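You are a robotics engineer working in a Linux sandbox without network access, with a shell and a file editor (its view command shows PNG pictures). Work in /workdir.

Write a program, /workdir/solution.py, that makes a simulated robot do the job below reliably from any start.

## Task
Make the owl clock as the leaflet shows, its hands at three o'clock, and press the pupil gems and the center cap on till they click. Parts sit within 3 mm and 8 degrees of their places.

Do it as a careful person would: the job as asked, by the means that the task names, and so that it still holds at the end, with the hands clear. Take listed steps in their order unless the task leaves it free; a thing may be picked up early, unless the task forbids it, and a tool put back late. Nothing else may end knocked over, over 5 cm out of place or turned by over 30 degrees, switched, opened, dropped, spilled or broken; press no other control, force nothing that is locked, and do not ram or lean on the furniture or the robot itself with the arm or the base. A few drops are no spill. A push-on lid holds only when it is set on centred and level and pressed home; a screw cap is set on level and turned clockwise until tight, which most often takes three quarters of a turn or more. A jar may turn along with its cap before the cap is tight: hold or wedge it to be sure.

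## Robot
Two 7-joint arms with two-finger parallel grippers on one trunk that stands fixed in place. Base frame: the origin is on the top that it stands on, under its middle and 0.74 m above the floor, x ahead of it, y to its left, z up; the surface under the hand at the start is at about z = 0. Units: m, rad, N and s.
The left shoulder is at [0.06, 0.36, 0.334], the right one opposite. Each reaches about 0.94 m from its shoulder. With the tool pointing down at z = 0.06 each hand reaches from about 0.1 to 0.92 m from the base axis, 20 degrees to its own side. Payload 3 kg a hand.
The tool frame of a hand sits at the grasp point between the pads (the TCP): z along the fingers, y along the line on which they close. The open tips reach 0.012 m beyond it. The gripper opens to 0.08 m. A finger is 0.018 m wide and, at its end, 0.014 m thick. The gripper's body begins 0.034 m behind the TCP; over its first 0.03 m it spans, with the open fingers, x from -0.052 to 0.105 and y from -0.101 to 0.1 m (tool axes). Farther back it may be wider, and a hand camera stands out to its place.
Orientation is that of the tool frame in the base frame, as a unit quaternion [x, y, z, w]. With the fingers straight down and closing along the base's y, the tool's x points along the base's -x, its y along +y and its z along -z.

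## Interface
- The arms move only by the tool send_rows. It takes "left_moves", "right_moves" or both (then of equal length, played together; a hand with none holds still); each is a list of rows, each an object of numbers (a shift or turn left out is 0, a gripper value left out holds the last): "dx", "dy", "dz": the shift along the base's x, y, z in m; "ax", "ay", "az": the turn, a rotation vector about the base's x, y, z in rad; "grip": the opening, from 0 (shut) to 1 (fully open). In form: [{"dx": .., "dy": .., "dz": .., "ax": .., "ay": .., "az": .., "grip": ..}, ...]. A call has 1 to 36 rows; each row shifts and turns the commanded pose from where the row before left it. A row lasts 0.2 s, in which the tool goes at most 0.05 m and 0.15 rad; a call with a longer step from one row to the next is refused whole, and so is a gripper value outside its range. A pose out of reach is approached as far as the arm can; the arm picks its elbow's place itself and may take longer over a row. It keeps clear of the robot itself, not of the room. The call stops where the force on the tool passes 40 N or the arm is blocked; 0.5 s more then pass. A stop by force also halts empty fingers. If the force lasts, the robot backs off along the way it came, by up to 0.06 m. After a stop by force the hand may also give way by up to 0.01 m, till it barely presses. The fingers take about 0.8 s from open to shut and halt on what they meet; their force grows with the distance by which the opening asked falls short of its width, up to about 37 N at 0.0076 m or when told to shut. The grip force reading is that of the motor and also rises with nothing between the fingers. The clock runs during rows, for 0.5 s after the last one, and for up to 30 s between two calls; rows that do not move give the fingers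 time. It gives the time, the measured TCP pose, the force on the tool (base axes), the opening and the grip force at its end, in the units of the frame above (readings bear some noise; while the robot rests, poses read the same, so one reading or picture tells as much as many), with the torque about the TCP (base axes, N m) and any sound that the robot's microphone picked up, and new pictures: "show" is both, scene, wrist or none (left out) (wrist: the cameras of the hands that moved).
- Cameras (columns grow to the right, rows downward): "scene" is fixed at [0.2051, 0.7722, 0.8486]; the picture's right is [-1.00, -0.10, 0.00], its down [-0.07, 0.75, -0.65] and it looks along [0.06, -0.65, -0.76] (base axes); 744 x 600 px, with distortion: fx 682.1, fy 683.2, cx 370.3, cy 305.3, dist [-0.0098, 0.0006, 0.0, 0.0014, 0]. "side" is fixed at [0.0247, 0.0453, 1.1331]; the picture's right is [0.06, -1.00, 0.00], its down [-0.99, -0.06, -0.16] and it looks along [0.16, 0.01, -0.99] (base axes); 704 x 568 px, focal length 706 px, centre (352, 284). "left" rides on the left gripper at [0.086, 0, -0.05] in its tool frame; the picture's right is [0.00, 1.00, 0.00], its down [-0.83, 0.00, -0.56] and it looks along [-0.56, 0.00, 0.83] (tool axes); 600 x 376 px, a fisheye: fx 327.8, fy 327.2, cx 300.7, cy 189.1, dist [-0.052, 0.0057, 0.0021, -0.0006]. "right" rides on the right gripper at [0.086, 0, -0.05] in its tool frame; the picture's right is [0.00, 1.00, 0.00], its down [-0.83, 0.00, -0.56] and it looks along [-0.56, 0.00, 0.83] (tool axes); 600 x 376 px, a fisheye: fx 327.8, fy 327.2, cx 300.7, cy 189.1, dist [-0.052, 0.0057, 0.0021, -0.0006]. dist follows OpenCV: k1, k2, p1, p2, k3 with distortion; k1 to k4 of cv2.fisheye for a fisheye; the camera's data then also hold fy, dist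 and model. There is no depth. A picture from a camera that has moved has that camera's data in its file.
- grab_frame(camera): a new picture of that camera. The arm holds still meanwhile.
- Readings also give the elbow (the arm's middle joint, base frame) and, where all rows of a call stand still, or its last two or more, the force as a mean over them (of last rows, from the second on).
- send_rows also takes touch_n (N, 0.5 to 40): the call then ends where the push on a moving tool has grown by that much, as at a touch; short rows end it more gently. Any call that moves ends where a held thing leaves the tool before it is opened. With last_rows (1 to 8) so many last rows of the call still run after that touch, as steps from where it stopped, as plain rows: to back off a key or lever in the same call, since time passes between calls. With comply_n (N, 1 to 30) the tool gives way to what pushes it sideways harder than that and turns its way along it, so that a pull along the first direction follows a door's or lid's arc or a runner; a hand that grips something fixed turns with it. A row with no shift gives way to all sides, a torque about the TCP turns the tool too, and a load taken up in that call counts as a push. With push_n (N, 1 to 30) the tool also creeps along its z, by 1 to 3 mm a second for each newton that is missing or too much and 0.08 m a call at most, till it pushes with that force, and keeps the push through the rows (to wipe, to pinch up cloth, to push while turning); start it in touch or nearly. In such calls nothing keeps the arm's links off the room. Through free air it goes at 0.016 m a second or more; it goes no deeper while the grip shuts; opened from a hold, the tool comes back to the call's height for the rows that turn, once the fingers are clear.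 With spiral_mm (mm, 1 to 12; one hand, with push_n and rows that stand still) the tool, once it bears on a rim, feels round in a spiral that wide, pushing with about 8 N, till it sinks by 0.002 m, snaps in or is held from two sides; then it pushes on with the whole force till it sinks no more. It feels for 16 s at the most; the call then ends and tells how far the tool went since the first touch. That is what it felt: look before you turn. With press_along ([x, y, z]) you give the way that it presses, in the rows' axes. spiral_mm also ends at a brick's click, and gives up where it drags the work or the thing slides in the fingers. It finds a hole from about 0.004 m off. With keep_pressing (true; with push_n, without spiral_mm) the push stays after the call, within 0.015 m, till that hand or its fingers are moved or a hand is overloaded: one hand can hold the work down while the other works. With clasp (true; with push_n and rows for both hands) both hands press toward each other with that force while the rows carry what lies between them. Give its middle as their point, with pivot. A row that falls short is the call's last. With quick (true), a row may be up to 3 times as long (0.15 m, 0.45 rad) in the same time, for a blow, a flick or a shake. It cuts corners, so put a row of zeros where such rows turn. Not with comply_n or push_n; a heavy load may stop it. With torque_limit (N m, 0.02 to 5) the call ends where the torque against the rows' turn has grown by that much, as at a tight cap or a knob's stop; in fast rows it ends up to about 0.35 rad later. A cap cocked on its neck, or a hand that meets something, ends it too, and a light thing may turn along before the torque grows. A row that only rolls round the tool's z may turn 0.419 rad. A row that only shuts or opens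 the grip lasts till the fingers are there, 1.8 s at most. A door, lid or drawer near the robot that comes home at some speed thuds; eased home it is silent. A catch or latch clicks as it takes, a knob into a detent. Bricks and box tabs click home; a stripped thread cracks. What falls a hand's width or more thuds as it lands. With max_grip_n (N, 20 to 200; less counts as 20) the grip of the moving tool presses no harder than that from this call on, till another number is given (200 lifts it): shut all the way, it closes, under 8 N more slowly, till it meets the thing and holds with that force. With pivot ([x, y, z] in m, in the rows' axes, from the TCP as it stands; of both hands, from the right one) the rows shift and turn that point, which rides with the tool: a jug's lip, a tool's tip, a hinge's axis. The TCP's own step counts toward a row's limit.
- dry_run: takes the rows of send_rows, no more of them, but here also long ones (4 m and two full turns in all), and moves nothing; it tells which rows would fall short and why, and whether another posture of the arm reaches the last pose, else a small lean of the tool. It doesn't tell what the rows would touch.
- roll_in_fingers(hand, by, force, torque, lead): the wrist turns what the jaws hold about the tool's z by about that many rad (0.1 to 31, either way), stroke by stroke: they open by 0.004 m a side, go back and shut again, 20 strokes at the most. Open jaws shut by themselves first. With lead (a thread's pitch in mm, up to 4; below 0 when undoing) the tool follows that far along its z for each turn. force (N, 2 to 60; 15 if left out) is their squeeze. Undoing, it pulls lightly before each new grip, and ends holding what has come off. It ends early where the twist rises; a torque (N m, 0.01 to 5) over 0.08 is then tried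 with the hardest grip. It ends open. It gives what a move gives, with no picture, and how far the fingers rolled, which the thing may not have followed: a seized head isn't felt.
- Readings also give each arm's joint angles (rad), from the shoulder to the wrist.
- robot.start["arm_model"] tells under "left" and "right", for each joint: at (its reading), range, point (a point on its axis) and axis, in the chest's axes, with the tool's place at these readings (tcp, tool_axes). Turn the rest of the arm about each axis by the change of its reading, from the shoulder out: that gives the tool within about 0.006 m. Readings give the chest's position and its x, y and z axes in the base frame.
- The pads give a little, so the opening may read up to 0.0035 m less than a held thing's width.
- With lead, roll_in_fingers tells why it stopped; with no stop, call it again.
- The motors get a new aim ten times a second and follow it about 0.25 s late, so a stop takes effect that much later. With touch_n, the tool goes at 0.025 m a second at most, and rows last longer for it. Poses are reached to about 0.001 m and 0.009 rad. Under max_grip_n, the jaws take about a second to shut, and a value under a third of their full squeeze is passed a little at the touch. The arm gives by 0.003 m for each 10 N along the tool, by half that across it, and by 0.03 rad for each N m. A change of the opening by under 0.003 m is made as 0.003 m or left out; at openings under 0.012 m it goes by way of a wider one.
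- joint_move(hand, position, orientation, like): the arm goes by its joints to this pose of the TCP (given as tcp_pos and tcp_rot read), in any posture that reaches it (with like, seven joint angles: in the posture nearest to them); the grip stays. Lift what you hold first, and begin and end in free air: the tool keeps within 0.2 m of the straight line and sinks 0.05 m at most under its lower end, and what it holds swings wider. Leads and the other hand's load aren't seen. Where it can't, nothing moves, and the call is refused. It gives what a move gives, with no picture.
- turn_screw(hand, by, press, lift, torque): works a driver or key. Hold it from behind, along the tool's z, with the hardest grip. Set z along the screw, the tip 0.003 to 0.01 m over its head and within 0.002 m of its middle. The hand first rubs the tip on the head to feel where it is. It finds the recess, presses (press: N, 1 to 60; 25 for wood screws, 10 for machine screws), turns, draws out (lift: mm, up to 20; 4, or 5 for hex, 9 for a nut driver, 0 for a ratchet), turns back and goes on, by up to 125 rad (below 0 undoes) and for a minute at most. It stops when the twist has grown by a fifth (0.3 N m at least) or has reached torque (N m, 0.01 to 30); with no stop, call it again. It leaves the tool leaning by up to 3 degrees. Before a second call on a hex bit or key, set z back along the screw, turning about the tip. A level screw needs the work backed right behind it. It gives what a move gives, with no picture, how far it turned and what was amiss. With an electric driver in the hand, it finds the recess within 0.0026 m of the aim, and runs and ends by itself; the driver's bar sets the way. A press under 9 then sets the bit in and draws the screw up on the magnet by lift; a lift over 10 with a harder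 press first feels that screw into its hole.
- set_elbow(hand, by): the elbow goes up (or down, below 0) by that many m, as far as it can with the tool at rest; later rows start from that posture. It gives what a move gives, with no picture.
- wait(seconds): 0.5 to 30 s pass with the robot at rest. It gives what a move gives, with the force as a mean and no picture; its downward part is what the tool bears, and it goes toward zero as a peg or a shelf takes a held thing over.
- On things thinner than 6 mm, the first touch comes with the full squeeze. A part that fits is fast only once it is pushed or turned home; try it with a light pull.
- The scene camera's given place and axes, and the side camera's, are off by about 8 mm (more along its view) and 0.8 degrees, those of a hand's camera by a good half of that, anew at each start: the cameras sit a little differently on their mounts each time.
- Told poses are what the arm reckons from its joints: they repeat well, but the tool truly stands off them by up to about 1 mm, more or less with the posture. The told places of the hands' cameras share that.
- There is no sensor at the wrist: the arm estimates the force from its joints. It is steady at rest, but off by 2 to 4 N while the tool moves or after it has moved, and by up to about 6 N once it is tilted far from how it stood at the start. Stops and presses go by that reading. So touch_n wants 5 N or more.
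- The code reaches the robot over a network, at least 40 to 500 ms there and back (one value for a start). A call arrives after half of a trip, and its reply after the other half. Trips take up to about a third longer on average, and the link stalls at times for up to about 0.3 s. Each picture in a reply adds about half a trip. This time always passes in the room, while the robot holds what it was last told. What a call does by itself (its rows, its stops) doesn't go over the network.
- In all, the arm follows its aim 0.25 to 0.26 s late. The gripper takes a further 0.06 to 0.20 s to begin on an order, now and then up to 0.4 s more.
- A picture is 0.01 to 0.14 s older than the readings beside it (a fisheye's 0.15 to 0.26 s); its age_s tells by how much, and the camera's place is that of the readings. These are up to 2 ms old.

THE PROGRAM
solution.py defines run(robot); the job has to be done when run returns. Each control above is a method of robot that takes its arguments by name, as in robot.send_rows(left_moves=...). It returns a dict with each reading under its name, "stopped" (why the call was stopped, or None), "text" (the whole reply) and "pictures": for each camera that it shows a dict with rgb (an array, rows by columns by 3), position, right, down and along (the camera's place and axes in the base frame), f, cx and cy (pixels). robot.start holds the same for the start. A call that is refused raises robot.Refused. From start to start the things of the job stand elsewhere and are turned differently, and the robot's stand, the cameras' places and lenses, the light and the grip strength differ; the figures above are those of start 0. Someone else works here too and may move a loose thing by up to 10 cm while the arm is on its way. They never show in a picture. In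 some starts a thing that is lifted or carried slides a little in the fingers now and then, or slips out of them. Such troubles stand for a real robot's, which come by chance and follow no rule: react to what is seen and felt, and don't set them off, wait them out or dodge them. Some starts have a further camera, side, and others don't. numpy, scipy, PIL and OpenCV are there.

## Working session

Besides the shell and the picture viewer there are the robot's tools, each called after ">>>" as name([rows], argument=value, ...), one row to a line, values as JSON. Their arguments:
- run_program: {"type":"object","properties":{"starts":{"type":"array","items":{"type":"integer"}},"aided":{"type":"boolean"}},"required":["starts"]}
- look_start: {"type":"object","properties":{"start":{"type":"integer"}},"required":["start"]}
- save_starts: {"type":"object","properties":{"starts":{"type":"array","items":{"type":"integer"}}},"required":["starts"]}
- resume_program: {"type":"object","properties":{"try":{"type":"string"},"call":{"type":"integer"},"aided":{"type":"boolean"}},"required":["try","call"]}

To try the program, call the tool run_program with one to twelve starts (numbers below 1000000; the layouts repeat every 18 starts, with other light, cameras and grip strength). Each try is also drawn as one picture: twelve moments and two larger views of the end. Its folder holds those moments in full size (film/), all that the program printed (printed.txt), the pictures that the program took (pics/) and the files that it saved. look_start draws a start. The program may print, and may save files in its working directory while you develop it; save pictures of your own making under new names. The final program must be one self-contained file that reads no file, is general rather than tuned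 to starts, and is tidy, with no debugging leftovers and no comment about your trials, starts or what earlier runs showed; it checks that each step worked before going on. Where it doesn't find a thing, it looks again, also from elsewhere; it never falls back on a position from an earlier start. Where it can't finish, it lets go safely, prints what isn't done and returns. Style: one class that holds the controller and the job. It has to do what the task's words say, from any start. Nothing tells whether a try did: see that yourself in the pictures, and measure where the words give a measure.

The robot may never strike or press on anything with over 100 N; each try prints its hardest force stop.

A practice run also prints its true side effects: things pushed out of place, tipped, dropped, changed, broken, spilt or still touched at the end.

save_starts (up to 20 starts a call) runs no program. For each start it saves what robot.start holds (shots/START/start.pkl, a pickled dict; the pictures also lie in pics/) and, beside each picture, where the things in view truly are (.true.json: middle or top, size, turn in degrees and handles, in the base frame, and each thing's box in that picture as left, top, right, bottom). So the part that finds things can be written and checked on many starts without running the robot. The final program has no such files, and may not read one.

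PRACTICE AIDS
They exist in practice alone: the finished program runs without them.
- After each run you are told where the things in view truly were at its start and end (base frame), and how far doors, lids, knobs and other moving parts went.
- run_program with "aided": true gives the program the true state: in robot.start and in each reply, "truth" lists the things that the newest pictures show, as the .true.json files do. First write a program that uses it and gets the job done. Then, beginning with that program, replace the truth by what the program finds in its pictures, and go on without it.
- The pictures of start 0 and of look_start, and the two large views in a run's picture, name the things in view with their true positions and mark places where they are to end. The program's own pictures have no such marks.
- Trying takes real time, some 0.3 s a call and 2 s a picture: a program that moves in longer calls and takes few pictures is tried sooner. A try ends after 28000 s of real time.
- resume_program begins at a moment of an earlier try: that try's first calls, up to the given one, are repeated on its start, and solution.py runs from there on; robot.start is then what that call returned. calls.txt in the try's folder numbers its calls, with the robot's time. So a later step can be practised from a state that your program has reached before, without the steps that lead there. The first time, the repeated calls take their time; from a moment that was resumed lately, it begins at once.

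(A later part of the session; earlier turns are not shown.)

```bash
cd /workdir && cat src/70_see.py src/75_find.py
```

```text
    # ------------------------------------------------------------------ pictures

    def snap(self, hand):
        """A picture from a hand's camera, once the arm has settled."""
        self.state = self.robot.wait(seconds=0.5)
        return self.picture(self.robot.grab_frame(camera=hand)["pictures"][hand], hand, self.tool(hand), self.opening(hand))

    def picture(self, told, hand, tool, opening):
        axes = Rotation.from_matrix(np.array([told["right"], told["down"], told["along"]]).T).as_matrix()
        rgb = cv2.GaussianBlur(np.asarray(told["rgb"], np.float32), (0, 0), 0.6)
        rim = (rgb.max(2) < 2).astype(np.uint8)
        rim[:3] = rim[-3:] = rim[:, :3] = rim[:, -3:] = 1
        return Record(rgb=rgb, rim=rim, hand=hand, tool=tool, opening=opening, told=self.pose(told["position"], axes),
                      focal=np.array([told["f"], told["fy"]]), middle=np.array([told["cx"], told["cy"]]),
                      bend=np.r_[told["dist"][::-1], 1.0])

    def camera(self, picture):
        """The camera's pose, put right by what is known of its mount."""
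        mount = self.mount[picture.hand]
        return picture.told @ self.pose(mount[:3], self.turn(*mount[3:]))

    def project(self, picture, points):
        camera = self.camera(picture)
        local = (points - camera[:3, 3]) @ camera[:3, :3]
        radius = np.hypot(local[..., 0], local[..., 1]) + 1e-12
        angle = np.minimum(np.arctan2(radius, local[..., 2]), 1.7)
        return local[..., :2] * (angle * np.polyval(picture.bend, angle ** 2) / radius)[..., None] * picture.focal + picture.middle

    def rays(self, picture, pixels):
        """Unit directions, in base axes, in which the camera sees these pixels."""
        flat = (pixels - picture.middle) / picture.focal
        angle = bent = np.linalg.norm(flat, axis=-1, keepdims=True) + 1e-12
        for _ in range(6):
            angle = bent / np.polyval(picture.bend, angle ** 2)
        return np.concatenate([flat / bent * np.sin(angle), np.cos(angle)], -1) @ self.camera(picture)[:3, :3].T

    @staticmethod
    def sample(image, pixels):
        return cv2.remap(image, pixels.astype(np.float32), None, cv2.INTER_LINEAR)

    def hulls(self, picture, solids, pose):
        """The outline of each convex solid: its corners in space and in the picture."""
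        for solid in solids:
            corners = self.placed(pose, solid)
            pixels = self.project(picture, corners)
            order = cv2.convexHull(pixels.astype(np.float32), returnPoints=False)[:, 0]
            yield corners[order], pixels[order]

    def shadow(self, picture, solids, pose, margin=0):
        """The pixels that these solids cover, with a margin in pixels."""
        mask = np.zeros(picture.rgb.shape[:2], np.uint8)
        for _, pixels in self.hulls(picture, solids, pose):
            outline = np.round(8 * pixels).astype(np.int32)
            cv2.fillConvexPoly(mask, outline, 1, shift=3)
            if margin:
                cv2.polylines(mask, [outline], True, 1, 2 * margin, shift=3)
        return mask

    def cue(self, picture, look, rgb):
        """How much these colours have this look: dark, light, paler than wood, or the colour of a kind of part."""
        rgb = np.log(rgb * self.gains[picture.hand] + 6)
        if look in ("dark", "light"):
            return rgb.mean(-1) * (1.5 if look == "light" else -1.5)
        chroma = rgb @ CHROMA
        if look == "pale":
            return -3.5 * np.clip(chroma[..., 0], 0.1, 0.5)
        hue, spread, least, full = COLOURS[look]
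        off = (np.degrees(np.arctan2(chroma[..., 1], chroma[..., 0])) - hue + 180) % 360 - 180
        return np.clip((np.linalg.norm(chroma, axis=-1) - least) / (full - least), 0, 1) * np.clip(2 - np.abs(off) / spread, 0, 1)

    def blind(self, picture):
        """The pixels that show the camera's own fingers, or nothing."""
        return self.shadow(picture, self.fingers(picture.opening), picture.tool, 4) | picture.rim

    def contour(self, picture, model, pose, blind):
        """Points on the visible outlines of a model's layers, with their outward normals in the picture."""
        facing = self.camera(picture)[:3, 3] - pose[:3, 3]
        facing = pose[:3, 2] @ facing / np.linalg.norm(facing)
        for look, solids in model[::-1]:
            if np.ptp(solids[0][:, 2]) == 0 and facing < 0.3:
                continue
            points, normals = [], []
            for corners, pixels in self.hulls(picture, solids, pose):
                sides = np.roll(pixels, -1, 0) - pixels
                length = np.linalg.norm(sides, axis=1)
                ends = np.cumsum(length)
                along = np.linspace(0, ends[-1], int(ends[-1] / max(2.0, ends[-1] / 120)) + 2)[1:-1]
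                side = np.searchsorted(ends, along)
                share = ((ends[side] - along) / length[side])[:, None]
                points.append(share * corners[side] + (1 - share) * corners[(side + 1) % len(corners)])
                normals.append(sides[side, ::-1] * [1, -1] / length[side, None])
            points, normals = np.vstack(points), np.vstack(normals)
            if len(points):
                pixels, own = self.project(picture, points), self.shadow(picture, solids, pose)
                clear = self.sample(1 - blind, pixels[None])[0] > self.sample(own, (pixels + 2.5 * normals)[None])[0]
                if clear.any():
                    yield look, points[clear], normals[clear], pixels[clear]
            blind = blind | self.shadow(picture, solids, pose, 2)

    def edges(self, picture, model, pose, reach, blind):
        """For each outline point: its place, its normal, and where along that the edge is seen (or nan)."""
        steps = np.arange(-reach - 1.5, reach + 2, 0.5)
        found = [np.zeros((0, 6))]
        for look, points, normals, pixels in self.contour(picture, model, pose, blind):
            profile = self.sample(picture.rgb, pixels[:, None] + steps[:, None] * normals[:, None])
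            cue = self.cue(picture, look, profile)
            slope = np.linalg.norm(profile[:, 2:] - profile[:, :-2], axis=2)
            before, peak, after = slope[:, 1:-3], slope[:, 2:-2], slope[:, 3:-1]
            rise = cue[:, :-6] - cue[:, 6:]
            score = np.where((peak >= before) & (peak > after) & (rise > 0.25), rise * np.sqrt(peak), 0)
            best = np.arange(len(score)), (score / (1 + (steps[3:-3] / reach) ** 2)).argmax(1)
            shift = steps[3:-3][best[1]] + 0.25 * (before - after)[best] / np.minimum((before + after - 2 * peak)[best], -1e-6)
            found.append(np.c_[points, normals, np.where(score[best] > 0, shift + (pixels * normals).sum(1), np.nan)])
        found = np.vstack(found)
        return found[:, :3], found[:, 3:5], found[:, 5]

    def fit(self, model, pose, pictures, slack, reaches=(10, 5, 3, 2), cover=None, axes=np.eye(3), calibrate=False):
        """Moves a model till its outlines lie on the pictures' edges.

        `slack` is how far it may be off, along and about `axes`; `cover` gives for each picture the pixels that other
        things hide. Returns the pose, the share of the outline that is borne out and the number of points that are.
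        """
        start, count = pose, len(pictures)
        frame = np.kron(np.eye(2), axes)
        stiffness = np.diag(np.r_[np.zeros(6), (MOUNT_SLACK if calibrate else np.full(6, 1e-7)) ** -2.0,
                                  np.tile([(0.3 * MM) ** -2] * 3 + [0.2 ** -2], count)])
        stiffness[:6, :6] = frame @ np.diag(np.asarray(slack, float) ** -2) @ frame.T
        extra = np.zeros((count, 4))
        hidden = [self.blind(picture) | (cover[k] if cover else 0) for k, picture in enumerate(pictures)]
        for reach in reaches:
            seen = []
            for k, picture in enumerate(pictures):
                shifted = self.moved(pose, extra[k, :3])
                points, normals, edge = self.edges(picture, model, shifted, reach, hidden[k])
                seen.append((self.placed(np.linalg.inv(shifted), points), normals, edge))
            for _ in range(3):
                mount = self.mount[pictures[0].hand]
                curvature = stiffness.copy()
                pull = -stiffness @ np.r_[self.offset(start, pose), mount * calibrate, extra.ravel()]
                misses = []
                for k, (picture, (points, normals, edge)) in enumerate(zip(pictures, seen)):
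                    points, camera = self.placed(pose, points) + extra[k, :3], self.camera(picture)
                    along = (self.project(picture, points + 1e-5 * np.eye(4, 3)[:, None]) * normals).sum(2)
                    gradient, miss = (along[:3] - along[3]).T / 1e-5, np.nan_to_num(edge - along[3] - extra[k, 3], nan=1e3)
                    slope = np.zeros((len(points), len(pull)))
                    slope[:, :12] = np.c_[gradient, np.cross(points - pose[:3, 3], gradient), -gradient @ picture.told[:3, :3],
                                          -np.cross(points - camera[:3, 3], gradient) @ picture.told[:3, :3]]
                    slope[:, 12 + 4 * k:16 + 4 * k] = np.c_[gradient, np.ones(len(points))]
                    weight = 2 / (1 + (miss / (0.4 * reach)) ** 2) ** 2
                    curvature += slope.T * weight @ slope
                    pull += slope.T @ (weight * miss)
                    misses.append(miss)
                step = np.linalg.solve(curvature, pull)
                pose, extra = self.moved(pose, step[:3], step[3:6]), extra + step[12:].reshape(count, 4)
                self.mount[pictures[0].hand] = mount + step[6:12] * calibrate
        good = np.abs(np.concatenate(misses)) < 1.0
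        return Record(pose=pose, support=good.sum() / max(len(good), 1), points=good.sum(), misses=misses, extra=extra)

    # ------------------------------------------------------------------ finding things

    def spread_over(self, pictures, look, points):
        """The pictures' mean cue at a grid of points; where none shows a point, the mean of all."""
        total, count = np.zeros((2, *points.shape[:2]), np.float32)
        for picture in pictures:
            pixels = self.project(picture, points)
            shown = self.sample(1 - self.blind(picture), pixels)
            total += shown * self.cue(picture, look, self.sample(picture.rgb, pixels))
            count += shown
        return np.where(count > 0, total / np.maximum(count, 1), total.sum() / max(count.sum(), 1))

    def spot(self, model, level, pictures, headings):
        """Where a large flat thing is, roughly, by matching its plan with the pictures."""
        cell, corner = 3 * MM, np.array([-0.05, -0.6])
        grid = np.dstack([*(np.mgrid[:250, :430] * cell + corner[:, None, None]), np.full((250, 430), level)])
        seen, best = self.spread_over(pictures, model[0][0], grid), []
        for heading in headings:
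            pose = self.pose(axes=self.turn(z=heading))
            extent = self.placed(pose, np.vstack(model[0][1]))[:, :2]
            low, shape = extent.min(0) - 0.015, (np.ptp(extent, axis=0) / cell + 10).astype(int)
            plan = sum(sign * self.plan_view(solids, pose, cell, low, shape).astype(np.float32)
                       for sign, (_, solids) in zip((1, -1), model))
            _, match, _, at = cv2.minMaxLoc(cv2.matchTemplate(seen, plan, cv2.TM_CCOEFF_NORMED))
            best.append((match, self.moved(pose, [*(corner + cell * np.array(at[::-1]) - low), level])))
        return max(best, key=lambda option: option[0])[1]

    def cover(self, picture, height, but=None):
        """The pixels in which things that stand higher than `height` may hide something."""
        mask = np.zeros_like(picture.rim)
        for part in self.parts:
            pose = picture.tool @ part.grasp if part is self.held else part.pose
            if part is not but and pose[2, 3] + 8 * MM > height:
                mask |= self.shadow(picture, part.kind.solids, pose, 3)
        if self.owl is not None and self.owl[2, 3] - 5 * MM > height:
            mask |= self.shadow(picture, self.body[0][1], self.owl, 3)
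        return mask

    def fit_owl(self, pictures, pose, reaches=(10, 5, 3, 2)):
        """Measures the owl's pose anew; false if the pictures don't show it there."""
        cover = [self.cover(picture, DIAL_TOP) for picture in pictures]
        level = self.pose([*pose[:2, 3], DIAL_TOP], self.turn(z=self.heading(pose)))
        fit = self.fit(self.body, level, pictures, FLAT * [1, 1, 2, 1, 1, 1], reaches, cover)
        if fit.support > 0.55 and fit.points > 80:
            self.owl = fit.pose
            for part in self.parts:
                part.pose = self.owl @ part.seat if part.fitted else part.pose
        return self.owl is fit.pose

    def spot_owl(self, picture):
        pose = self.spot(self.body, DIAL_TOP, [picture], np.radians(np.arange(-180, 180, 10)))
        return self.fit_owl([picture], pose, (14, 8, 5, 3, 2))

    def spot_board(self, pictures):
        """Measures the board and the leaflet's ends, and takes the board's colour to balance the cameras."""
        slab = [self.solid(np.linspace(*[np.roll(self.box(-160, 160, -330, 330), k, 0) for k in (0, 1)], 2).reshape(-1, 2), 0)]
        model = [("pale", slab)]
        pose = self.spot(model, BOARD_TOP, pictures, [0.0])
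        cover = [self.cover(picture, 0) for picture in pictures]
        self.board = Record(solids=slab, pose=self.fit(model, pose, pictures, FLAT * [1, 1, 0.1, 1, 1, 0.1], cover=cover).pose)
        self.wall = self.board.pose[1, 3] - WALL_DISTANCE
        y, z = np.meshgrid(np.arange(-0.7, 0.8, 0.005), [0.02, 0.035, 0.05, 0.065])
        pale = self.spread_over(pictures, "pale", np.dstack([LEAFLET_FOOT + 0.008 + z / LEAFLET_SLOPE, y, z])).mean(0)
        run = np.convolve(pale - pale.mean(), np.ones(round(LEAFLET_WIDTH / 0.005)), "same")
        middle = y[0, np.where(np.abs(y[0] - self.board.pose[1, 3]) < 0.15, run, -np.inf).argmax()]
        self.leaflet = middle + np.array([-1, 1]) * (LEAFLET_WIDTH / 2 + 0.01)

    def balance(self, picture):
        """Sets a camera's colour gains so that the board round the owl has its usual colour."""
        pixels = self.project(picture, self.placed(self.board.pose, self.solid(self.circle(125, count=200), 0)))[None]
        shown = self.sample(1 - (self.blind(picture) | self.cover(picture, 0)), pixels) > 0
        if shown.sum() > 20:
            white = np.median(self.sample(picture.rgb, pixels)[shown], 0) / BOARD_COLOUR
            self.gains[picture.hand] = white.mean() / white

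    def blobs(self, picture, kind, but=None):
        """Patches of a kind's colour and about its size that no other known thing accounts for."""
        cue = self.cue(picture, kind.look, picture.rgb)
        if kind.look == "dark":
            cue -= cv2.morphologyEx(cue, cv2.MORPH_OPEN, np.ones((75, 75))) + 0.6
        known = self.blind(picture) | self.cover(picture, 0 if kind.look == "dark" else DIAL_TOP, but)
        known |= self.shadow(picture, self.body[-1][1], self.owl, 3)
        for part in self.parts:
            if part is not but and part is not self.held:
                known |= self.shadow(picture, part.kind.solids, part.pose, 2)
        count, labels, stats, middles = cv2.connectedComponentsWithStats((cue > 0.5).astype(np.uint8) & ~known)
        lens, found = self.camera(picture)[:3, 3], []
        for label, ray in zip(range(1, count), self.rays(picture, middles[1:])):
            reach = (lens[2] - 0.012) / max(-ray[2], 1e-3)
            place, size = lens + reach * ray, stats[label, 4] * (reach / picture.focal[0]) ** 2 / kind.area
            if 0.35 < size < 2.2 and reach < 0.7 and -0.1 < place[0] < LEAFLET_FOOT + 0.01 and place[1] > self.wall:
                found.append(Record(picture=picture, mask=(labels == label).astype(np.uint8), lens=lens, ray=ray, place=place))
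        return found

    def level(self, place):
        """The height of the table or the board at a place."""
        local = self.placed(np.linalg.inv(self.board.pose), place)
        return BOARD_TOP if (np.abs(local[:2]) < self.board.solids[0].max(0)[:2]).all() else 0.0

    def recognise(self, kind, blobs, but=None):
        """The pose that best explains these blobs of one part: lying flat, unless it clearly lies otherwise."""
        across = [np.eye(3) - np.outer(blob.ray, blob.ray) for blob in blobs]
        middle = np.linalg.solve(sum(across) + 0.01 * np.outer(UP, UP), sum(a @ b.lens for a, b in zip(across, blobs)) + 0.01 * 0.012 * UP)
        leans = [(0, 0)] + [(0.4, 0), (-0.4, 0), (0, 0.4), (0, -0.4), (0.9, 0), (-0.9, 0), (1.57, 0), (-1.57, 0)] * (len(blobs) > 1)
        headings = np.radians(np.arange(0, 180 if kind.round else 360, 12))
        turns = np.array([self.turn(z=heading) @ self.turn(*lean) for lean in leans for heading in headings])
        misfit = np.zeros(len(turns))
        for blob in blobs:
            pixels = self.project(blob.picture, middle + (kind.cloud - kind.middle) @ turns.transpose(0, 2, 1)).astype(np.float32)
            outline = max(cv2.findContours(blob.mask, cv2.RETR_EXTERNAL, cv2.CHAIN_APPROX_NONE)[0], key=len)[:, 0]
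            outline = outline[::len(outline) // 40 + 1].astype(np.float32)
            misfit += self.sample(cv2.distanceTransform(1 - blob.mask, cv2.DIST_L2, 3), pixels).mean(1)
            misfit += np.sqrt(((pixels[:, :, None] - outline) ** 2).sum(3).min(1)).mean(1)
        pictures = [blob.picture for blob in blobs]
        cover = [self.cover(picture, middle[2] - 2 * MM, but) for picture in pictures]

        def best(order, tries, flat):
            fits, tried = [], []
            for turn in turns[order]:
                if len(fits) < tries and all(np.trace(turn.T @ other) < 2.7 for other in tried):
                    tried.append(turn)
                    pose = self.pose(middle - turn @ kind.middle, turn)
                    pose[2, 3] = self.level(middle) if flat else pose[2, 3]
                    fits.append(self.fit(kind.model, pose, pictures, FLAT if flat else ANY_WAY, (8, 5, 3, 2), cover))
                    fits[-1].flat = flat
            return max(fits, key=lambda fit: fit.support)

        flat = best(np.argsort(misfit[:len(headings)]), 1 if kind.round else 3, True)
        if len(blobs) == 1 or flat.support > 0.93:
            return flat
        free = best(np.argsort(misfit), 4, False)
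        return free if free.support > flat.support + (0.15 if kind.round else 0.06) else flat

    def shows(self, picture, part):
        """How much of a part's colour is where it is believed to be, or nan if that place isn't well in view."""
        clear = self.shadow(picture, part.kind.model[0][1], part.pose)
        whole = clear.sum()
        clear &= ~(self.blind(picture) | self.cover(picture, part.pose[2, 3] + 4 * MM, part))
        if clear.sum() < max(0.7 * whole, 150):
            return np.nan
        cue = self.cue(picture, part.kind.look, picture.rgb[clear > 0])
        if part.kind.look == "dark":
            around = self.shadow(picture, part.kind.solids, part.pose, 12) > clear
            cue -= np.percentile(self.cue(picture, "dark", picture.rgb[around]), 20) + 0.4
        return (cue > 0.4).mean()

    def notice(self, picture, least=0.4):
        """Forgets loose parts that have left their place, and takes in missing ones that the picture shows."""
        for part in [part for part in self.parts if not part.fitted and part is not self.held]:
            if self.shows(picture, part) < 0.15:
                self.forget(part)
        for name, kind in self.kinds.items():
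            if self.missing(name):
                fits = [self.recognise(kind, [blob]) for blob in self.blobs(picture, kind)[:6]]
                for fit in sorted(fits, key=lambda fit: -fit.support)[:self.missing(name)]:
                    if fit.support > least:
                        self.parts.append(Record(name=name, kind=kind, pose=fit.pose, flat=True, fitted=False))

    def missing(self, name):
        return sum(step[0] == name for step in STEPS) - sum(part.name == name for part in self.parts)
```

```bash
cd /workdir && cat src/80_plan.py
```

```text
    # ------------------------------------------------------------------ choosing a grasp

    def seat(self, step):
        """Where a step's part belongs, in the owl's frame."""
        return self.pose(np.array(step[1]) * MM, self.turn(z=np.radians(step[2])))

    def terrain(self, middle, but=None, cell=MM, half=0.18):
        """A map of the heights round a place, with all that is known but one part."""
        corner, shape = middle[:2] - half, (round(2 * half / cell),) * 2
        x, y = np.mgrid[:shape[0], :shape[1]] * cell + corner[:, None, None]
        heights = np.where((y > self.leaflet[0]) & (y < self.leaflet[1]), np.maximum(x - LEAFLET_FOOT, 0) * LEAFLET_SLOPE, 0)
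        things = [(self.board.solids, self.board.pose)] + [(solids, self.owl) for _, solids in (self.body[0], *self.body[-2:])]
        for solids, pose in things + [(part.kind.solids, part.pose) for part in self.parts if part is not but]:
            for solid in solids:
                heights = np.maximum(heights, self.plan_view([solid], pose, cell, corner, shape) * self.placed(pose, solid)[:, 2].max())
        return Record(corner=corner, cell=cell, heights=heights.astype(np.float32))

    def headroom(self, terrain, poses, points, margin):
        """For each pose, the least height of these points over all that lies within a margin of them."""
        size = 2 * round(margin / terrain.cell) + 1
        heights = cv2.dilate(terrain.heights, cv2.getStructuringElement(cv2.MORPH_ELLIPSE, (size, size)))
        points = points @ poses[:, :3, :3].transpose(0, 2, 1) + poses[:, None, :3, 3]
        cells = np.clip(np.round((points[..., :2] - terrain.corner) / terrain.cell).astype(int), 0, len(heights) - 1)
        return (points[..., 2] - heights[cells[..., 0], cells[..., 1]]).min(1)

    def gripper_room(self, terrain, poses, widths):
        """How far the gripper could sink from each pose, with its fingers round a part of that width."""
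        across = [-9, -4.5, 0, 4.5, 9]
        finger = np.vstack([self.lattice(across, [-3, 1, 5, 9, 12], [TIP / MM]), self.lattice(across, [-3, 8, 18], [-10]),
                            self.lattice([-11, 0, 11], [0, 14, 27], [-32])]) * MM
        fingers = finger + (widths[:, None, None] / 2 + JAW_GAP) * np.array([0, 1, 0])
        body = np.vstack([self.lattice(np.linspace(-32, 32, 5), np.linspace(-101, 101, 14), [-34]),
                          self.lattice([-52], [-40, -20, 0, 20, 40], [-55]), self.lattice([72, 88, 105], [-20, 0, 20], [-36])]) * MM
        return np.minimum(self.headroom(terrain, poses, np.concatenate([fingers, fingers * [1, -1, 1]], 1), 2 * MM),
                          self.headroom(terrain, poses, body, 7 * MM) - 4 * MM)

    def grasps(self, part):
        """Ways to hold a part where it lies, cheapest first: tool poses, widths, costs, and whether each is true."""
        kind, axes = part.kind, part.pose[:3, :3]
        grips = np.concatenate([kind.grips, kind.grips[:, ::-1]])
        pitches, levellings = [-0.3, -0.15, 0, 0.15, 0.3, 0.5, 0.7], [0] if part.flat else [0, 0.35, 0.7]
        grip, pitch, levelling, slide = self.lattice(range(len(grips)), pitches, levellings, np.array([0, 4, -4, 7, -7]) * MM).T
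        ends = np.concatenate([grips[grip.astype(int)], np.zeros((len(grip), 2, 1))], 2) @ axes.T + part.pose[:3, 3]
        walls = ends[:, :, None] + np.linspace(0.05, 0.95, 10)[:, None] * WALL * axes[:, 2]
        span = ends[:, 1] - ends[:, 0]
        widths = np.linalg.norm(span, axis=1)
        slant = np.arcsin(span[:, 2] / widths)
        heading = np.arctan2(-span[:, 0], span[:, 1])
        poses = np.tile(np.eye(4), (len(grip), 1, 1))
        poses[:, :3, :3] = Rotation.from_euler("ZXY", np.c_[heading, slant * (1 - levelling), pitch]).as_matrix() @ DOWN
        corner = np.c_[np.sign(pitch) * -PAD * np.minimum(np.abs(pitch) / 0.8, 1) + slide, 0 * pitch, np.full(len(grip), TIP)]
        depth = np.maximum(WALL / 2 - TIP_GAP - PAD * np.abs(np.sin(pitch)) * (1 - np.abs(pitch)), 0.6 * WALL * np.sin(self.lean(part.pose)))
        poses[:, :3, 3] = walls.mean((1, 2)) - UP * depth[:, None] - np.einsum("nij,nj->ni", poses[:, :3, :3], corner)
        rise = np.maximum(0.8 * TIP_GAP - self.gripper_room(self.terrain(part.pose[:3, 3], part), poses, widths), 0)
        poses[:, 2, 3] += rise

        def local(points):
            return (points - poses[:, None, :3, 3]) @ poses[:, :3, :3]

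        pad = local(walls.reshape(len(grip), -1, 3))
        held = ((np.abs(pad[..., 0]) < PAD) & (pad[..., 2] < TIP - MM)).reshape(len(grip), 2, -1).mean(2).min(1)
        skin = np.abs(local(self.placed(part.pose, kind.skin)) - [0, 0, TIP - 0.03])
        fouled = ((skin[..., 0] < PAD + 1.2 * MM) & (skin[..., 2] < 0.0305) & (skin[..., 1] > widths[:, None] / 2 + 3.5 * MM)).any(1)
        true = np.isin(grip % len(kind.grips), range(kind.true_grips))
        costs = 1.5 * np.abs(pitch) + 150 * np.abs(slide) + 5 * np.maximum(0.7 - held, 0) + 4 * np.abs(slant) * levelling + np.abs(slant) + ~true
        costs[fouled | (held < 0.35) | (np.abs(slant) > 0.7)] = np.inf
        best = costs.reshape(-1, 5 * len(levellings)).argmin(1) + np.arange(0, len(grip), 5 * len(levellings))
        best = best[np.argsort(costs[best])][:np.isfinite(costs[best]).sum()]
        exact = true & (np.abs(pitch) < 0.31) & (np.abs(slide) < 5 * MM) & part.flat
        return [Record(pose=poses[k], width=widths[k], cost=costs[k], exact=exact[k],
                       hold=np.linalg.inv(poses[k]) @ self.moved(part.pose, (0, 0, 0), -slant[k] * levelling[k] * self.turn(z=heading[k])[:, 0]))
                for k in best]

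    def overhead(self, pose):
        return self.moved(pose, UP * max(TRAVEL_HEIGHT - pose[2, 3], 0.06))

    def approaches(self, hand, poses):
        """For each pose: the posture from which the tool can go straight down to it, and the strain on that way."""
        low, strain = self.postures(hand, np.array(poses))
        high, arrived = self.solve(hand, np.array([self.overhead(pose) for pose in poses]), low, 15)
        return high, np.where(arrived, np.maximum(strain, self.strain(hand, high)), np.inf)

    def seatings(self, part, grasp, step):
        """Tool poses that set the held part on its seat, with their costs."""
        turns = np.arange(0, 2 * np.pi, np.pi / 8) if part.kind.round else [0]
        poses = np.array([self.owl @ self.seat(step) @ self.pose(axes=self.turn(z=turn)) @ np.linalg.inv(grasp.hold) for turn in turns])
        room = self.gripper_room(self.owl_terrain, poses, np.full(len(poses), grasp.width))
        return [(0.1 * (1 + pose[0, 0]), pose) for pose in poses[room > 0.4 * TIP_GAP]]

    def clearings(self, part):
        """A few roomy places on the board, in easy reach, where the part can be laid down, with their maps."""
        terrain = self.terrain(self.board.pose[:3, 3], part, 4 * MM, 0.36)
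        room = cv2.distanceTransform((np.abs(terrain.heights - self.board.pose[2, 3]) < MM).astype(np.uint8), cv2.DIST_L2, 5) * 4 * MM
        x, y = np.mgrid[:len(room), :len(room)] * 4 * MM + terrain.corner[:, None, None]
        reach = np.linalg.norm(part.kind.skin, axis=1).max()
        worth, places = np.minimum(room, reach + 0.035) - 0.15 * np.abs(x - 0.33) - 0.04 * np.abs(y), []
        for _ in range(2):
            at = np.unravel_index(worth.argmax(), worth.shape)
            places.append(np.array([x[at], y[at], self.board.pose[2, 3]]))
            worth[np.hypot(x - x[at], y - y[at]) < 0.08] = -1
        return [(place, self.terrain(place, part)) for place in places]

    def layings(self, part, grasp, step, clearings):
        """Tool poses that lay the held part on the board, face up and turned much as on the owl, with their costs."""
        heading, pitch = self.lattice(np.arange(0, 2 * np.pi, np.pi / 8), [-0.3, -0.15, 0, 0.15, 0.3, 0.5, 0.7]).T
        poses = np.tile(np.eye(4), (len(pitch), 1, 1))
        poses[:, :3, :3] = Rotation.from_euler("ZY", np.c_[heading, pitch]).as_matrix() @ DOWN
        lying = poses @ grasp.hold
        lean = np.arccos(np.clip(lying[:, 2, 2], -1, 1))
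        askew = np.abs(np.angle(np.exp(1j * (np.arctan2(lying[:, 1, 0], lying[:, 0, 0]) - self.heading(self.owl @ self.seat(step))))))
        costs = 3 * lean + 0.3 * np.abs(pitch) + 0.2 * askew * (not part.kind.round) + 0.1 * (1 + poses[:, 0, 0])
        lowest = (part.kind.skin @ lying[:, 2, :3].T).min(0) + lying[:, 2, 3]
        options = []
        for place, terrain in clearings:
            poses[:, :3, 3] = place - np.c_[lying[:, :2, 3], lowest]
            room = np.minimum(self.gripper_room(terrain, poses, np.full(len(poses), grasp.width)) - 0.3 * TIP_GAP,
                              self.headroom(terrain, poses @ grasp.hold, part.kind.skin, 8 * MM) + MM)
            options += [(costs[k], poses[k].copy()) for k in np.flatnonzero((room > 0) & (lean < 0.9))]
        return sorted(options, key=lambda option: option[0])[:16]

    def plan(self, part, step, detour):
        """The easiest way to take the part to its seat or, at the cost `detour`, to a better place on the board."""
        grasps, clearings, best = self.grasps(part), self.clearings(part), Record(cost=np.inf)
        self.owl_terrain = self.terrain(self.placed(self.owl, self.seat(step)[:3, 3]), part)
        for first in range(0, len(grasps), 24):
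            batch = grasps[first:first + 24]
            picks = []
            for hand in HANDS * bool(batch[0].cost < best.cost):
                above, strain = self.approaches(hand, [grasp.pose for grasp in batch])
                picks += [(grasp.cost + strain[k] + 0.3 * (hand != self.active) + self.setbacks(hand, grasp.pose), hand, grasp, above[k])
                          for k, grasp in enumerate(batch)]
            for cost, hand, grasp, above in sorted(picks, key=lambda pick: pick[0])[:8]:
                for final in (True, False):
                    base = cost + (0 if final else detour)
                    if base + 0.15 >= best.cost or final and not grasp.exact:
                        continue
                    options = self.seatings(part, grasp, step) if final else self.layings(part, grasp, step, clearings)
                    if options:
                        over, strain = self.approaches(hand, [pose for _, pose in options])
                        totals = [base + extra + strain[k] + self.setbacks(hand, pose) for k, (extra, pose) in enumerate(options)]
                        k = np.argmin(totals)
                        if totals[k] < best.cost:
                            best = Record(cost=totals[k], hand=hand, grasp=grasp, above=above, final=final, put=options[k][1], over=over[k])
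        return best if np.isfinite(best.cost) else None

    def setbacks(self, hand, pose):
        """An added cost for poses like those that this arm failed to reach."""
        return 3 * sum(arm == hand and np.linalg.norm(self.offset(failed, pose) * [1, 1, 1, 0.15, 0.15, 0.15]) < 0.04
                       for arm, failed in self.failures)
```

```bash
cd /workdir && cat src/85_job.py src/99_run.py dev/log.py
```

```text
    # ------------------------------------------------------------------ looking

    def look(self, place, distance, hands=HANDS, unlike=(), slant=0.4):
        """A picture of a place, from a side and with a turn of the hand unlike those of earlier pictures; or None."""
        heading, pitch, far = self.lattice(np.arange(0, 2 * np.pi, np.pi / 8), [-0.1, 0.15, 0.4, 0.7], [distance, distance + 0.06]).T
        poses = np.tile(np.eye(4), (len(pitch), 1, 1))
        poses[:, :3, :3] = Rotation.from_euler("ZY", np.c_[heading, pitch]).as_matrix() @ DOWN
        gaze = poses[:, :3, :3] @ GAZE
        poses[:, :3, 3] = place - gaze * far[:, None] - poses[:, :3, :3] @ LENS
        poses[:, 2, 3] = np.maximum(poses[:, 2, 3], TRAVEL_HEIGHT)
        costs = 2 * np.abs(np.arccos(-gaze[:, 2]) - slant) + 8 * (far - distance)
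        for earlier in unlike:
            costs += 8 * np.maximum(0.5 - np.arccos(np.clip(gaze @ earlier.told[:3, 2], -1, 1)), 0)
            costs += 0.5 * np.maximum(poses[:, :3, 1] @ earlier.tool[:3, 1], 0)
        options = []
        for hand in hands:
            angles, strain = self.postures(hand, poses)
            effort = 0.1 * np.abs(angles - self.joints(hand)).max(1) if hand == self.active else 0.6
            options += [(cost, hand, angles[k], poses[k]) for k, cost in enumerate(costs + strain + effort) if np.isfinite(cost)]
        for _ in range(min(6, len(options))):
            _, hand, angles, pose = min(options, key=lambda option: option[0] + self.setbacks(option[1], option[3]))
            if self.travel(hand, angles):
                return self.snap(hand)
            self.failures.append((hand, pose))
        return None

    def find_owl(self, hands=HANDS):
        """Looks for the owl from several places; the picture that shows it, or None."""
        pictures = []
        for y in (0.05 if self.owl is None else self.owl[1, 3], 0.2, -0.1, 0.35, -0.25):
            picture = self.look(np.array([0.32, y, 0.0]), 0.4, hands, pictures[-1:], 0.15)
            if picture is not None:
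                pictures.append(picture)
                if self.spot_owl(picture):
                    return picture
        return None

    def calibrate(self, hand):
        """Measures how a camera sits on its hand, from four sides of the owl."""
        for _ in range(4):
            pictures = []
            for distance, slant in ((0.2, 0.3), (0.16, 0.55), (0.16, 0.55), (0.17, 0.4)):
                pictures += filter(None, [self.look(self.placed(self.owl, [0.02, 0, 0]), distance, [hand], pictures, slant)])
            if len(pictures) > 2 and self.spot_owl(pictures[-1]):
                start = self.pose([*self.owl[:2, 3], DIAL_TOP], self.turn(z=self.heading(self.owl)))
                fit = self.fit(self.body, start, pictures, FLAT, (20, 12, 6, 3, 2, 2), calibrate=True)
                if min(np.mean(np.abs(misses) < 1) for misses in fit.misses) > 0.6:
                    self.owl = fit.pose
                    return True
            self.mount[hand] = np.zeros(6)
            self.find_owl([hand])
        return False

    def survey(self):
        """Finds the owl and the board, calibrates both cameras and takes stock of the parts."""
        first = self.find_owl(["left"])
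        if first is None:
            return False
        self.spot_board([first])
        for hand, side in zip(HANDS, (1, -1)):
            if not self.calibrate(hand):
                return False
            places = self.board.pose[:3, 3] + np.array([[-0.05, 0, 0], [0, 0.22 * side, 0]])
            pictures = list(filter(None, [self.look(place, 0.36, [hand], slant=0.15) for place in places]))
            if hand == "left":
                self.spot_board(pictures)
            for picture in pictures:
                self.balance(picture)
                self.notice(picture)
        return True

    def search(self, name, near):
        """Looks for a missing part, first near a place and then all over the table, twice."""
        places = [near] + [self.board.pose[:3, 3] + [x, y, 0] for x in (0.02, -0.19) for y in (0, 0.25, -0.25)]
        seen = [[] for _ in places]
        for least in (0.3, 0.1):
            for place, pictures in zip(places, seen):
                picture = self.look(place * [1, 1, 0], 0.28, unlike=pictures, slant=0.2)
                if picture is not None:
                    pictures.append(picture)
                    self.keep_track(picture, least)
                    if self.loose(name):
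                        return

    def keep_track(self, picture, least=0.4):
        """Brings the owl and the loose parts up to date with a picture."""
        if self.sample(1 - self.blind(picture), self.project(picture, self.owl[None, None, :3, 3])).any():
            _ = self.fit_owl([picture], self.owl) or self.spot_owl(picture)
        self.notice(picture, least)

    def loose(self, name):
        return [part for part in self.parts if part.name == name and not part.fitted]

    def forget(self, part):
        self.parts = [other for other in self.parts if other is not part]

    def inspect(self, part):
        """Measures how a part lies from two close views; forgets it if it isn't there."""
        blobs, pictures = [], []
        for _ in range(4):
            place = blobs[-1].place if blobs else self.placed(part.pose, part.kind.middle)
            picture = self.look(place, 0.18, [pictures[0].hand] if len(pictures) == 1 else HANDS, pictures)
            if picture is None:
                continue
            pictures.append(picture)
            near = sorted(self.blobs(picture, part.kind, part), key=lambda blob: np.linalg.norm(blob.place - place))
            blobs = blobs[-1:] + near[:1] if near and np.linalg.norm(near[0].place - place) < 0.13 else []
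            if len(blobs) == 2:
                fit = self.recognise(part.kind, blobs, part)
                if fit.support > 0.65:
                    part.pose, part.flat = fit.pose, fit.flat
                    self.keep_track(picture)
                    return True
            elif not blobs and len(pictures) > 1:
                break
        self.forget(part)
        return False

    # ------------------------------------------------------------------ handling a part

    def approach(self, hand, goal, stride=0.02, touch=12):
        """Moves on from where the tool truly stands, and stops at a touch."""
        self.aim[hand] = self.tool(hand)
        return self.glide(hand, goal, stride, touch_n=touch)

    def fit_part(self, part, pose, pictures, slack, reaches=(10, 5, 3, 2), axes=np.eye(3)):
        cover = [self.cover(picture, pose[2, 3] + 4 * MM, part) for picture in pictures]
        slack = slack * ([1, 1, 1, 1, 1, 0.01] if part.kind.round else 1)
        return self.fit(part.kind.model, pose, pictures, slack, reaches, cover, axes)

    def holding(self, hand):
        return abs(self.opening(hand) + 1.5 * MM - self.held.width) < 4 * MM

    def pick(self, part, plan):
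        """Takes the part, watching it on the way down, and lifts it; true if it is held."""
        hand, grasp = plan.hand, plan.grasp
        if not self.travel(hand, plan.above):
            self.failures.append((hand, grasp.pose))
            return False
        self.jaws(hand, grasp.width + 2 * JAW_GAP)
        planned, pictures = part.pose, []
        back = UP - grasp.pose[:3, 1] * grasp.pose[2, 1]
        slack = FLAT if part.flat else ANY_WAY * [1, 1, 0.4, 0.15, 0.15, 1]
        for height in (0.06, 0.025, 0):
            goal = self.moved(part.pose @ np.linalg.inv(planned) @ grasp.pose, back * height)
            if not (self.approach(hand, goal) if pictures else self.glide(hand, goal)):
                self.failures.append((hand, grasp.pose))
                return False
            pictures.append(self.snap(hand))
            fit = self.fit_part(part, np.c_[planned[:, :3], [*part.pose[:2, 3], planned[2, 3], 1]], pictures, slack, (12, 6, 3, 2))
            if np.mean(np.abs(fit.misses[-1]) < 1) < 0.5 and height:
                return False
            part.pose = fit.pose
        steady = slack * [1, 1, 0.01 if part.flat else 1, 3, 3, 1]
        before = self.fit_part(part, part.pose, pictures[-1:], steady, (4, 2))
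        self.jaws(hand, 0)
        self.held, part.width = part, grasp.width
        picture = self.snap(hand)
        part.grasp = np.linalg.inv(picture.tool) @ part.pose if part.flat else grasp.hold
        after = self.fit_part(part, picture.tool @ part.grasp, [picture], steady, (8, 5, 3, 2))
        if not self.holding(hand):
            self.let_go(hand)
            return False
        if min(before.support, after.support) > 0.4:
            part.grasp = np.linalg.inv(picture.tool) @ self.moved(after.pose, part.pose[:3, 3] - before.pose[:3, 3])
        part.sight = np.linalg.inv(picture.tool) @ after.pose
        self.glide(hand, self.moved(self.aim[hand], back * 0.03), 0.01)
        self.rise(hand)
        return self.holding(hand)

    def let_go(self, hand):
        """Opens the fingers a little and lifts them clear."""
        part, self.held = self.held, None
        part.pose = self.tool(hand) @ part.grasp
        self.jaws(hand, part.width + 2 * JAW_GAP)
        self.glide(hand, self.moved(self.aim[hand], UP * 0.05), 0.0125)

    def follow_hold(self, picture):
        """Measures whether the held part has slid in the fingers, and takes that into account; returns how far."""
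        part, inward = self.held, np.linalg.inv(picture.tool)
        slack = np.array([3 * MM, 0.2 * MM, 3 * MM, 0.01, 0.2, 0.01])
        still = self.fit_part(part, picture.tool @ part.sight, [picture], slack * 0.03, (2,), picture.tool[:3, :3])
        free = self.fit_part(part, picture.tool @ part.sight, [picture], slack, (12, 6, 3, 2), picture.tool[:3, :3])
        if free.support < max(still.support + 0.15, 0.5):
            return 0.0
        slid = inward @ free.pose @ np.linalg.inv(part.sight)
        way = np.linalg.norm(self.offset(part.sight, slid @ part.sight) * [1, 1, 1, 0.02, 0.02, 0.02])
        part.grasp, part.sight = slid @ part.grasp, slid @ part.sight
        return way

    def lay(self, plan):
        """Lays the held part down on the board."""
        hand, part = plan.hand, self.held
        if not self.travel(hand, plan.over) or not self.holding(hand):
            return False
        picture = self.snap(hand)
        self.follow_hold(picture)
        lowest = self.placed(plan.put @ part.grasp, part.kind.skin)[:, 2].min()
        goal = self.moved(plan.put, UP * (self.board.pose[2, 3] - lowest))
        self.glide(hand, self.moved(goal, UP * 0.025), 0.02)
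        self.approach(hand, self.moved(goal, -UP * MM), 0.004, 6)
        self.let_go(hand)
        part.pose = self.pose([*part.pose[:2, 3], BOARD_TOP], self.turn(z=self.heading(part.pose)))
        return True

    def put_on(self, plan, step):
        """Sets the held part on its pegs and pushes it home; true if it went there."""
        hand, part = plan.hand, self.held
        seat = np.linalg.inv(self.owl) @ plan.put @ plan.grasp.hold
        entry = (28 * MM if step[1][0] == 0 else 17.3 * MM if step[1][0] > 100 else 8.3 * MM) - seat[2, 3]

        def tool(height):
            return self.moved(self.owl @ seat @ np.linalg.inv(part.grasp), UP * height)

        if not self.travel(hand, plan.over):
            self.failures.append((hand, plan.put))
            return False
        for attempt in range(3):
            pictures = []
            for height in (0.05, entry + 0.014):
                if not self.glide(hand, tool(max(height, entry + 0.014)), 0.02) or not self.holding(hand):
                    return False
                pictures.append(self.snap(hand))
                self.follow_hold(pictures[-1])
                if not self.fit_owl(pictures, self.owl):
                    return False
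            self.approach(hand, tool(entry + 0.007))
            self.approach(hand, tool(entry + 0.002))
            self.approach(hand, tool(-1.5 * MM), 0.003, 10)
            if step[3] and self.offset(tool(0), self.tool(hand))[2] < entry - 1.5 * MM:
                self.send(hand, [{}] * 10, push_n=28, press_along=[0, 0, -1])
            if self.offset(tool(0), self.tool(hand))[2] < 2 * MM:
                self.let_go(hand)
                return True
            self.glide(hand, self.moved(self.aim[hand], UP * (entry + 0.01)), 0.01)
        return False

    def seated(self, part, step, picture):
        """Whether the picture shows the part home on its seat."""
        if not self.fit_owl([picture], self.owl):
            return False
        seat = self.owl @ self.seat(step)
        fit = self.fit_part(part, seat, [picture], np.array([0.4 * MM, 0.4 * MM, 3 * MM, 0.05, 0.05, 0.1]), (6, 3, 2))
        off = self.offset(seat, fit.pose)
        return fit.support > 0.6 and np.linalg.norm(off[:3]) < 2 * MM and np.linalg.norm(off[3:]) < 0.08

    def do_step(self, step):
        """Brings one part to its seat, by way of the board if need be; true once it is seen there."""
        near, detour = self.owl[:3, 3], 2.0
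        for _ in range(8):
            goal = self.owl @ self.seat(step)
            if not self.loose(step[0]):
                self.search(step[0], near)
            if not self.loose(step[0]):
                return False
            part = min(self.loose(step[0]), key=lambda part: np.linalg.norm(part.pose[:3, 3] - goal[:3, 3]))
            near = part.pose[:3, 3]
            if not self.inspect(part):
                continue
            plan = self.plan(part, step, detour)
            if plan is None:
                return False
            if not self.pick(part, plan):
                self.held = None
                continue
            if not plan.final:
                self.lay(plan)
                detour += 2
            elif self.put_on(plan, step):
                if self.seated(part, step, self.snap(plan.hand)):
                    part.fitted, part.seat = True, self.seat(step)
                    return True
            if self.held is not None:
                return False
        return False

    def build(self):
        if not self.survey():
            print("The owl was not found; nothing is done.")
            return
        for number, step in enumerate(STEPS):
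            if not self.do_step(step):
                print("Not done:", ", ".join(step[0] for step in STEPS[number:]))
                break
        for hand in HANDS:
            self.park(hand)


def run(robot):
    OwlClock(robot).build()
import pickle,sys,copy,traceback,time
np.set_printoptions(precision=1,suppress=True,linewidth=200)
NM={'wing':'owl wing','foot':'owl foot','beak':'owl beak','yellow eye':'yellow eye disc','teal eye':'teal eye disc','gem':'pupil gem','hour hand':'hour hand','minute hand':'minute hand','cap':'center cap'}
class Spy:
    def __init__(s,r,d): s.r=r; s.d=d; s.start=r.start; s.Refused=r.Refused; s.n=0
    def __getattr__(s,name):
        def call(**k):
            s.n+=1
            try: r=getattr(s.r,name)(**k)
            except s.r.Refused as e: s.d.log('REFUSED',name,e); raise
            if r.get('truth'): s.d.truth=r['truth']
            if r.get('stopped') or r.get('heard'): s.d.log('REPLY',name,(r.get('stopped') or '')[:90],r.get('heard') or '')
            return r
        return call
class Dev(OwlClock):
    def __init__(s,robot):
        s.f=open('log.txt','w'); s.dump=[]; s.truth=None; s.depth=0
        super().__init__(Spy(robot,s))
    def log(s,*a): print('%4.0f #%d'%(s.state['time_s'],s.robot.n)+' '*s.depth,*a,file=s.f,flush=True)
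    def snap(s,hand):
        p=super().snap(hand); p.n=len(s.dump)
        q=copy.copy(p); q.rgb=np.round(p.rgb).astype(np.uint8); q.by=sys._getframe(1).f_code.co_name; q.truth=s.truth
        q.state=dict(owl=s.owl,mount=copy.deepcopy(s.mount),gains=dict(s.gains),leaflet=s.leaflet,wall=s.wall,board=s.board,held=[i for i,x in enumerate(s.parts) if x is s.held],parts=[{k:v for k,v in vars(x).items() if k!='kind'} for x in s.parts])
        s.dump.append(q); return p
    def fit(s,model,pose,pictures,slack,*a,**k):
        f=super().fit(model,pose,pictures,slack,*a,**k); who=sys._getframe(1).f_code.co_name; up=sys._getframe(2).f_code.co_name
        if who!='best':
            e=s.offset(pose,f.pose)
            if up in('pick','follow_hold'): e=np.r_[e[:3]@pictures[-1].tool[:3,:3],e[3:]@pictures[-1].tool[:3,:3]]
            s.log('fit',up,'owl' if model is s.body else model[0][0],[p.n for p in pictures],'s%.2f n%d'%(f.support,f.points),e[:3]*1e3,np.degrees(e[3:]))
        return f
    def send(s,hand,rows,goal=None,**k):
        ok=super().send(hand,rows,goal,**k)
        if k or not ok or 'grip' in rows[0]:
            e=s.offset(goal,s.tool(hand)) if goal is not None else np.zeros(6)
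            s.log('send',hand[0],ok,' '.join('%s=%s'%(a[:5],b) for a,b in k.items() if a!='press_along') or 'grip'*('grip' in rows[0]),'z%.1f'%(s.tool(hand)[2,3]*1e3),e[:3]*1e3,np.degrees(e[3:]),'F%s'%np.array(s.state[hand+'_ft_force']),'w%.1f'%(s.opening(hand)*1e3))
        return ok
def show(v):
    if isinstance(v,Record):
        if hasattr(v,'grasp') and hasattr(v,'above'): return 'plan(%s final=%s cost %.1f g%.1f w%.0f z%s yaw%.0f>%.0f put%s)'%(v.hand,v.final,v.cost,v.grasp.cost,v.grasp.width*1e3,np.round(v.grasp.pose[:3,2],2).tolist(),np.degrees(OwlClock.heading(v.grasp.pose@np.diag([-1,1,-1,1]))),np.degrees(OwlClock.heading(v.put@np.diag([-1,1,-1,1]))),(v.put[:3,3]*1e3).round())
        if hasattr(v,'name'): return '%s%s h%.0f l%.0f%s'%(v.name,v.pose[:3,3]*1e3,np.degrees(OwlClock.heading(v.pose)),np.degrees(OwlClock.lean(v.pose)),'' if v.flat else ' TILTED')
        if hasattr(v,'rgb'): return 'pic%d'%v.n
        if hasattr(v,'support'): return 'fit s%.2f %s'%(v.support,getattr(v,'flat',''))
    return str(v[0]) if isinstance(v,tuple) else str(v)[:40] if not isinstance(v,(np.ndarray,list)) else '..'
def wrap(name):
    base=getattr(OwlClock,name)
    def f(s,*a,**k):
        s.depth+=1; r=base(s,*a,**k); s.depth-=1
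        if not(name in('swing','look') and r): s.log(name.upper(),*[show(x) for x in a[:1] if name!='recognise'],'->',show(r))
        if name=='calibrate': s.log('mount',s.mount[a[0]]*1e3)
        if name=='survey': s.log([show(p) for p in s.parts],s.leaflet)
        return r
    setattr(Dev,name,f)
for n in 'swing look find_owl calibrate survey search forget inspect plan pick lay put_on seated do_step recognise follow_hold set_aside drag press final_check'.split():
    if hasattr(OwlClock,n): wrap(n)
def run(robot):
    d=Dev(robot)
    try: d.build()
    except Exception: traceback.print_exc(); d.log(traceback.format_exc())
    finally: pickle.dump(d.dump,open('dump.pkl','wb'))
```

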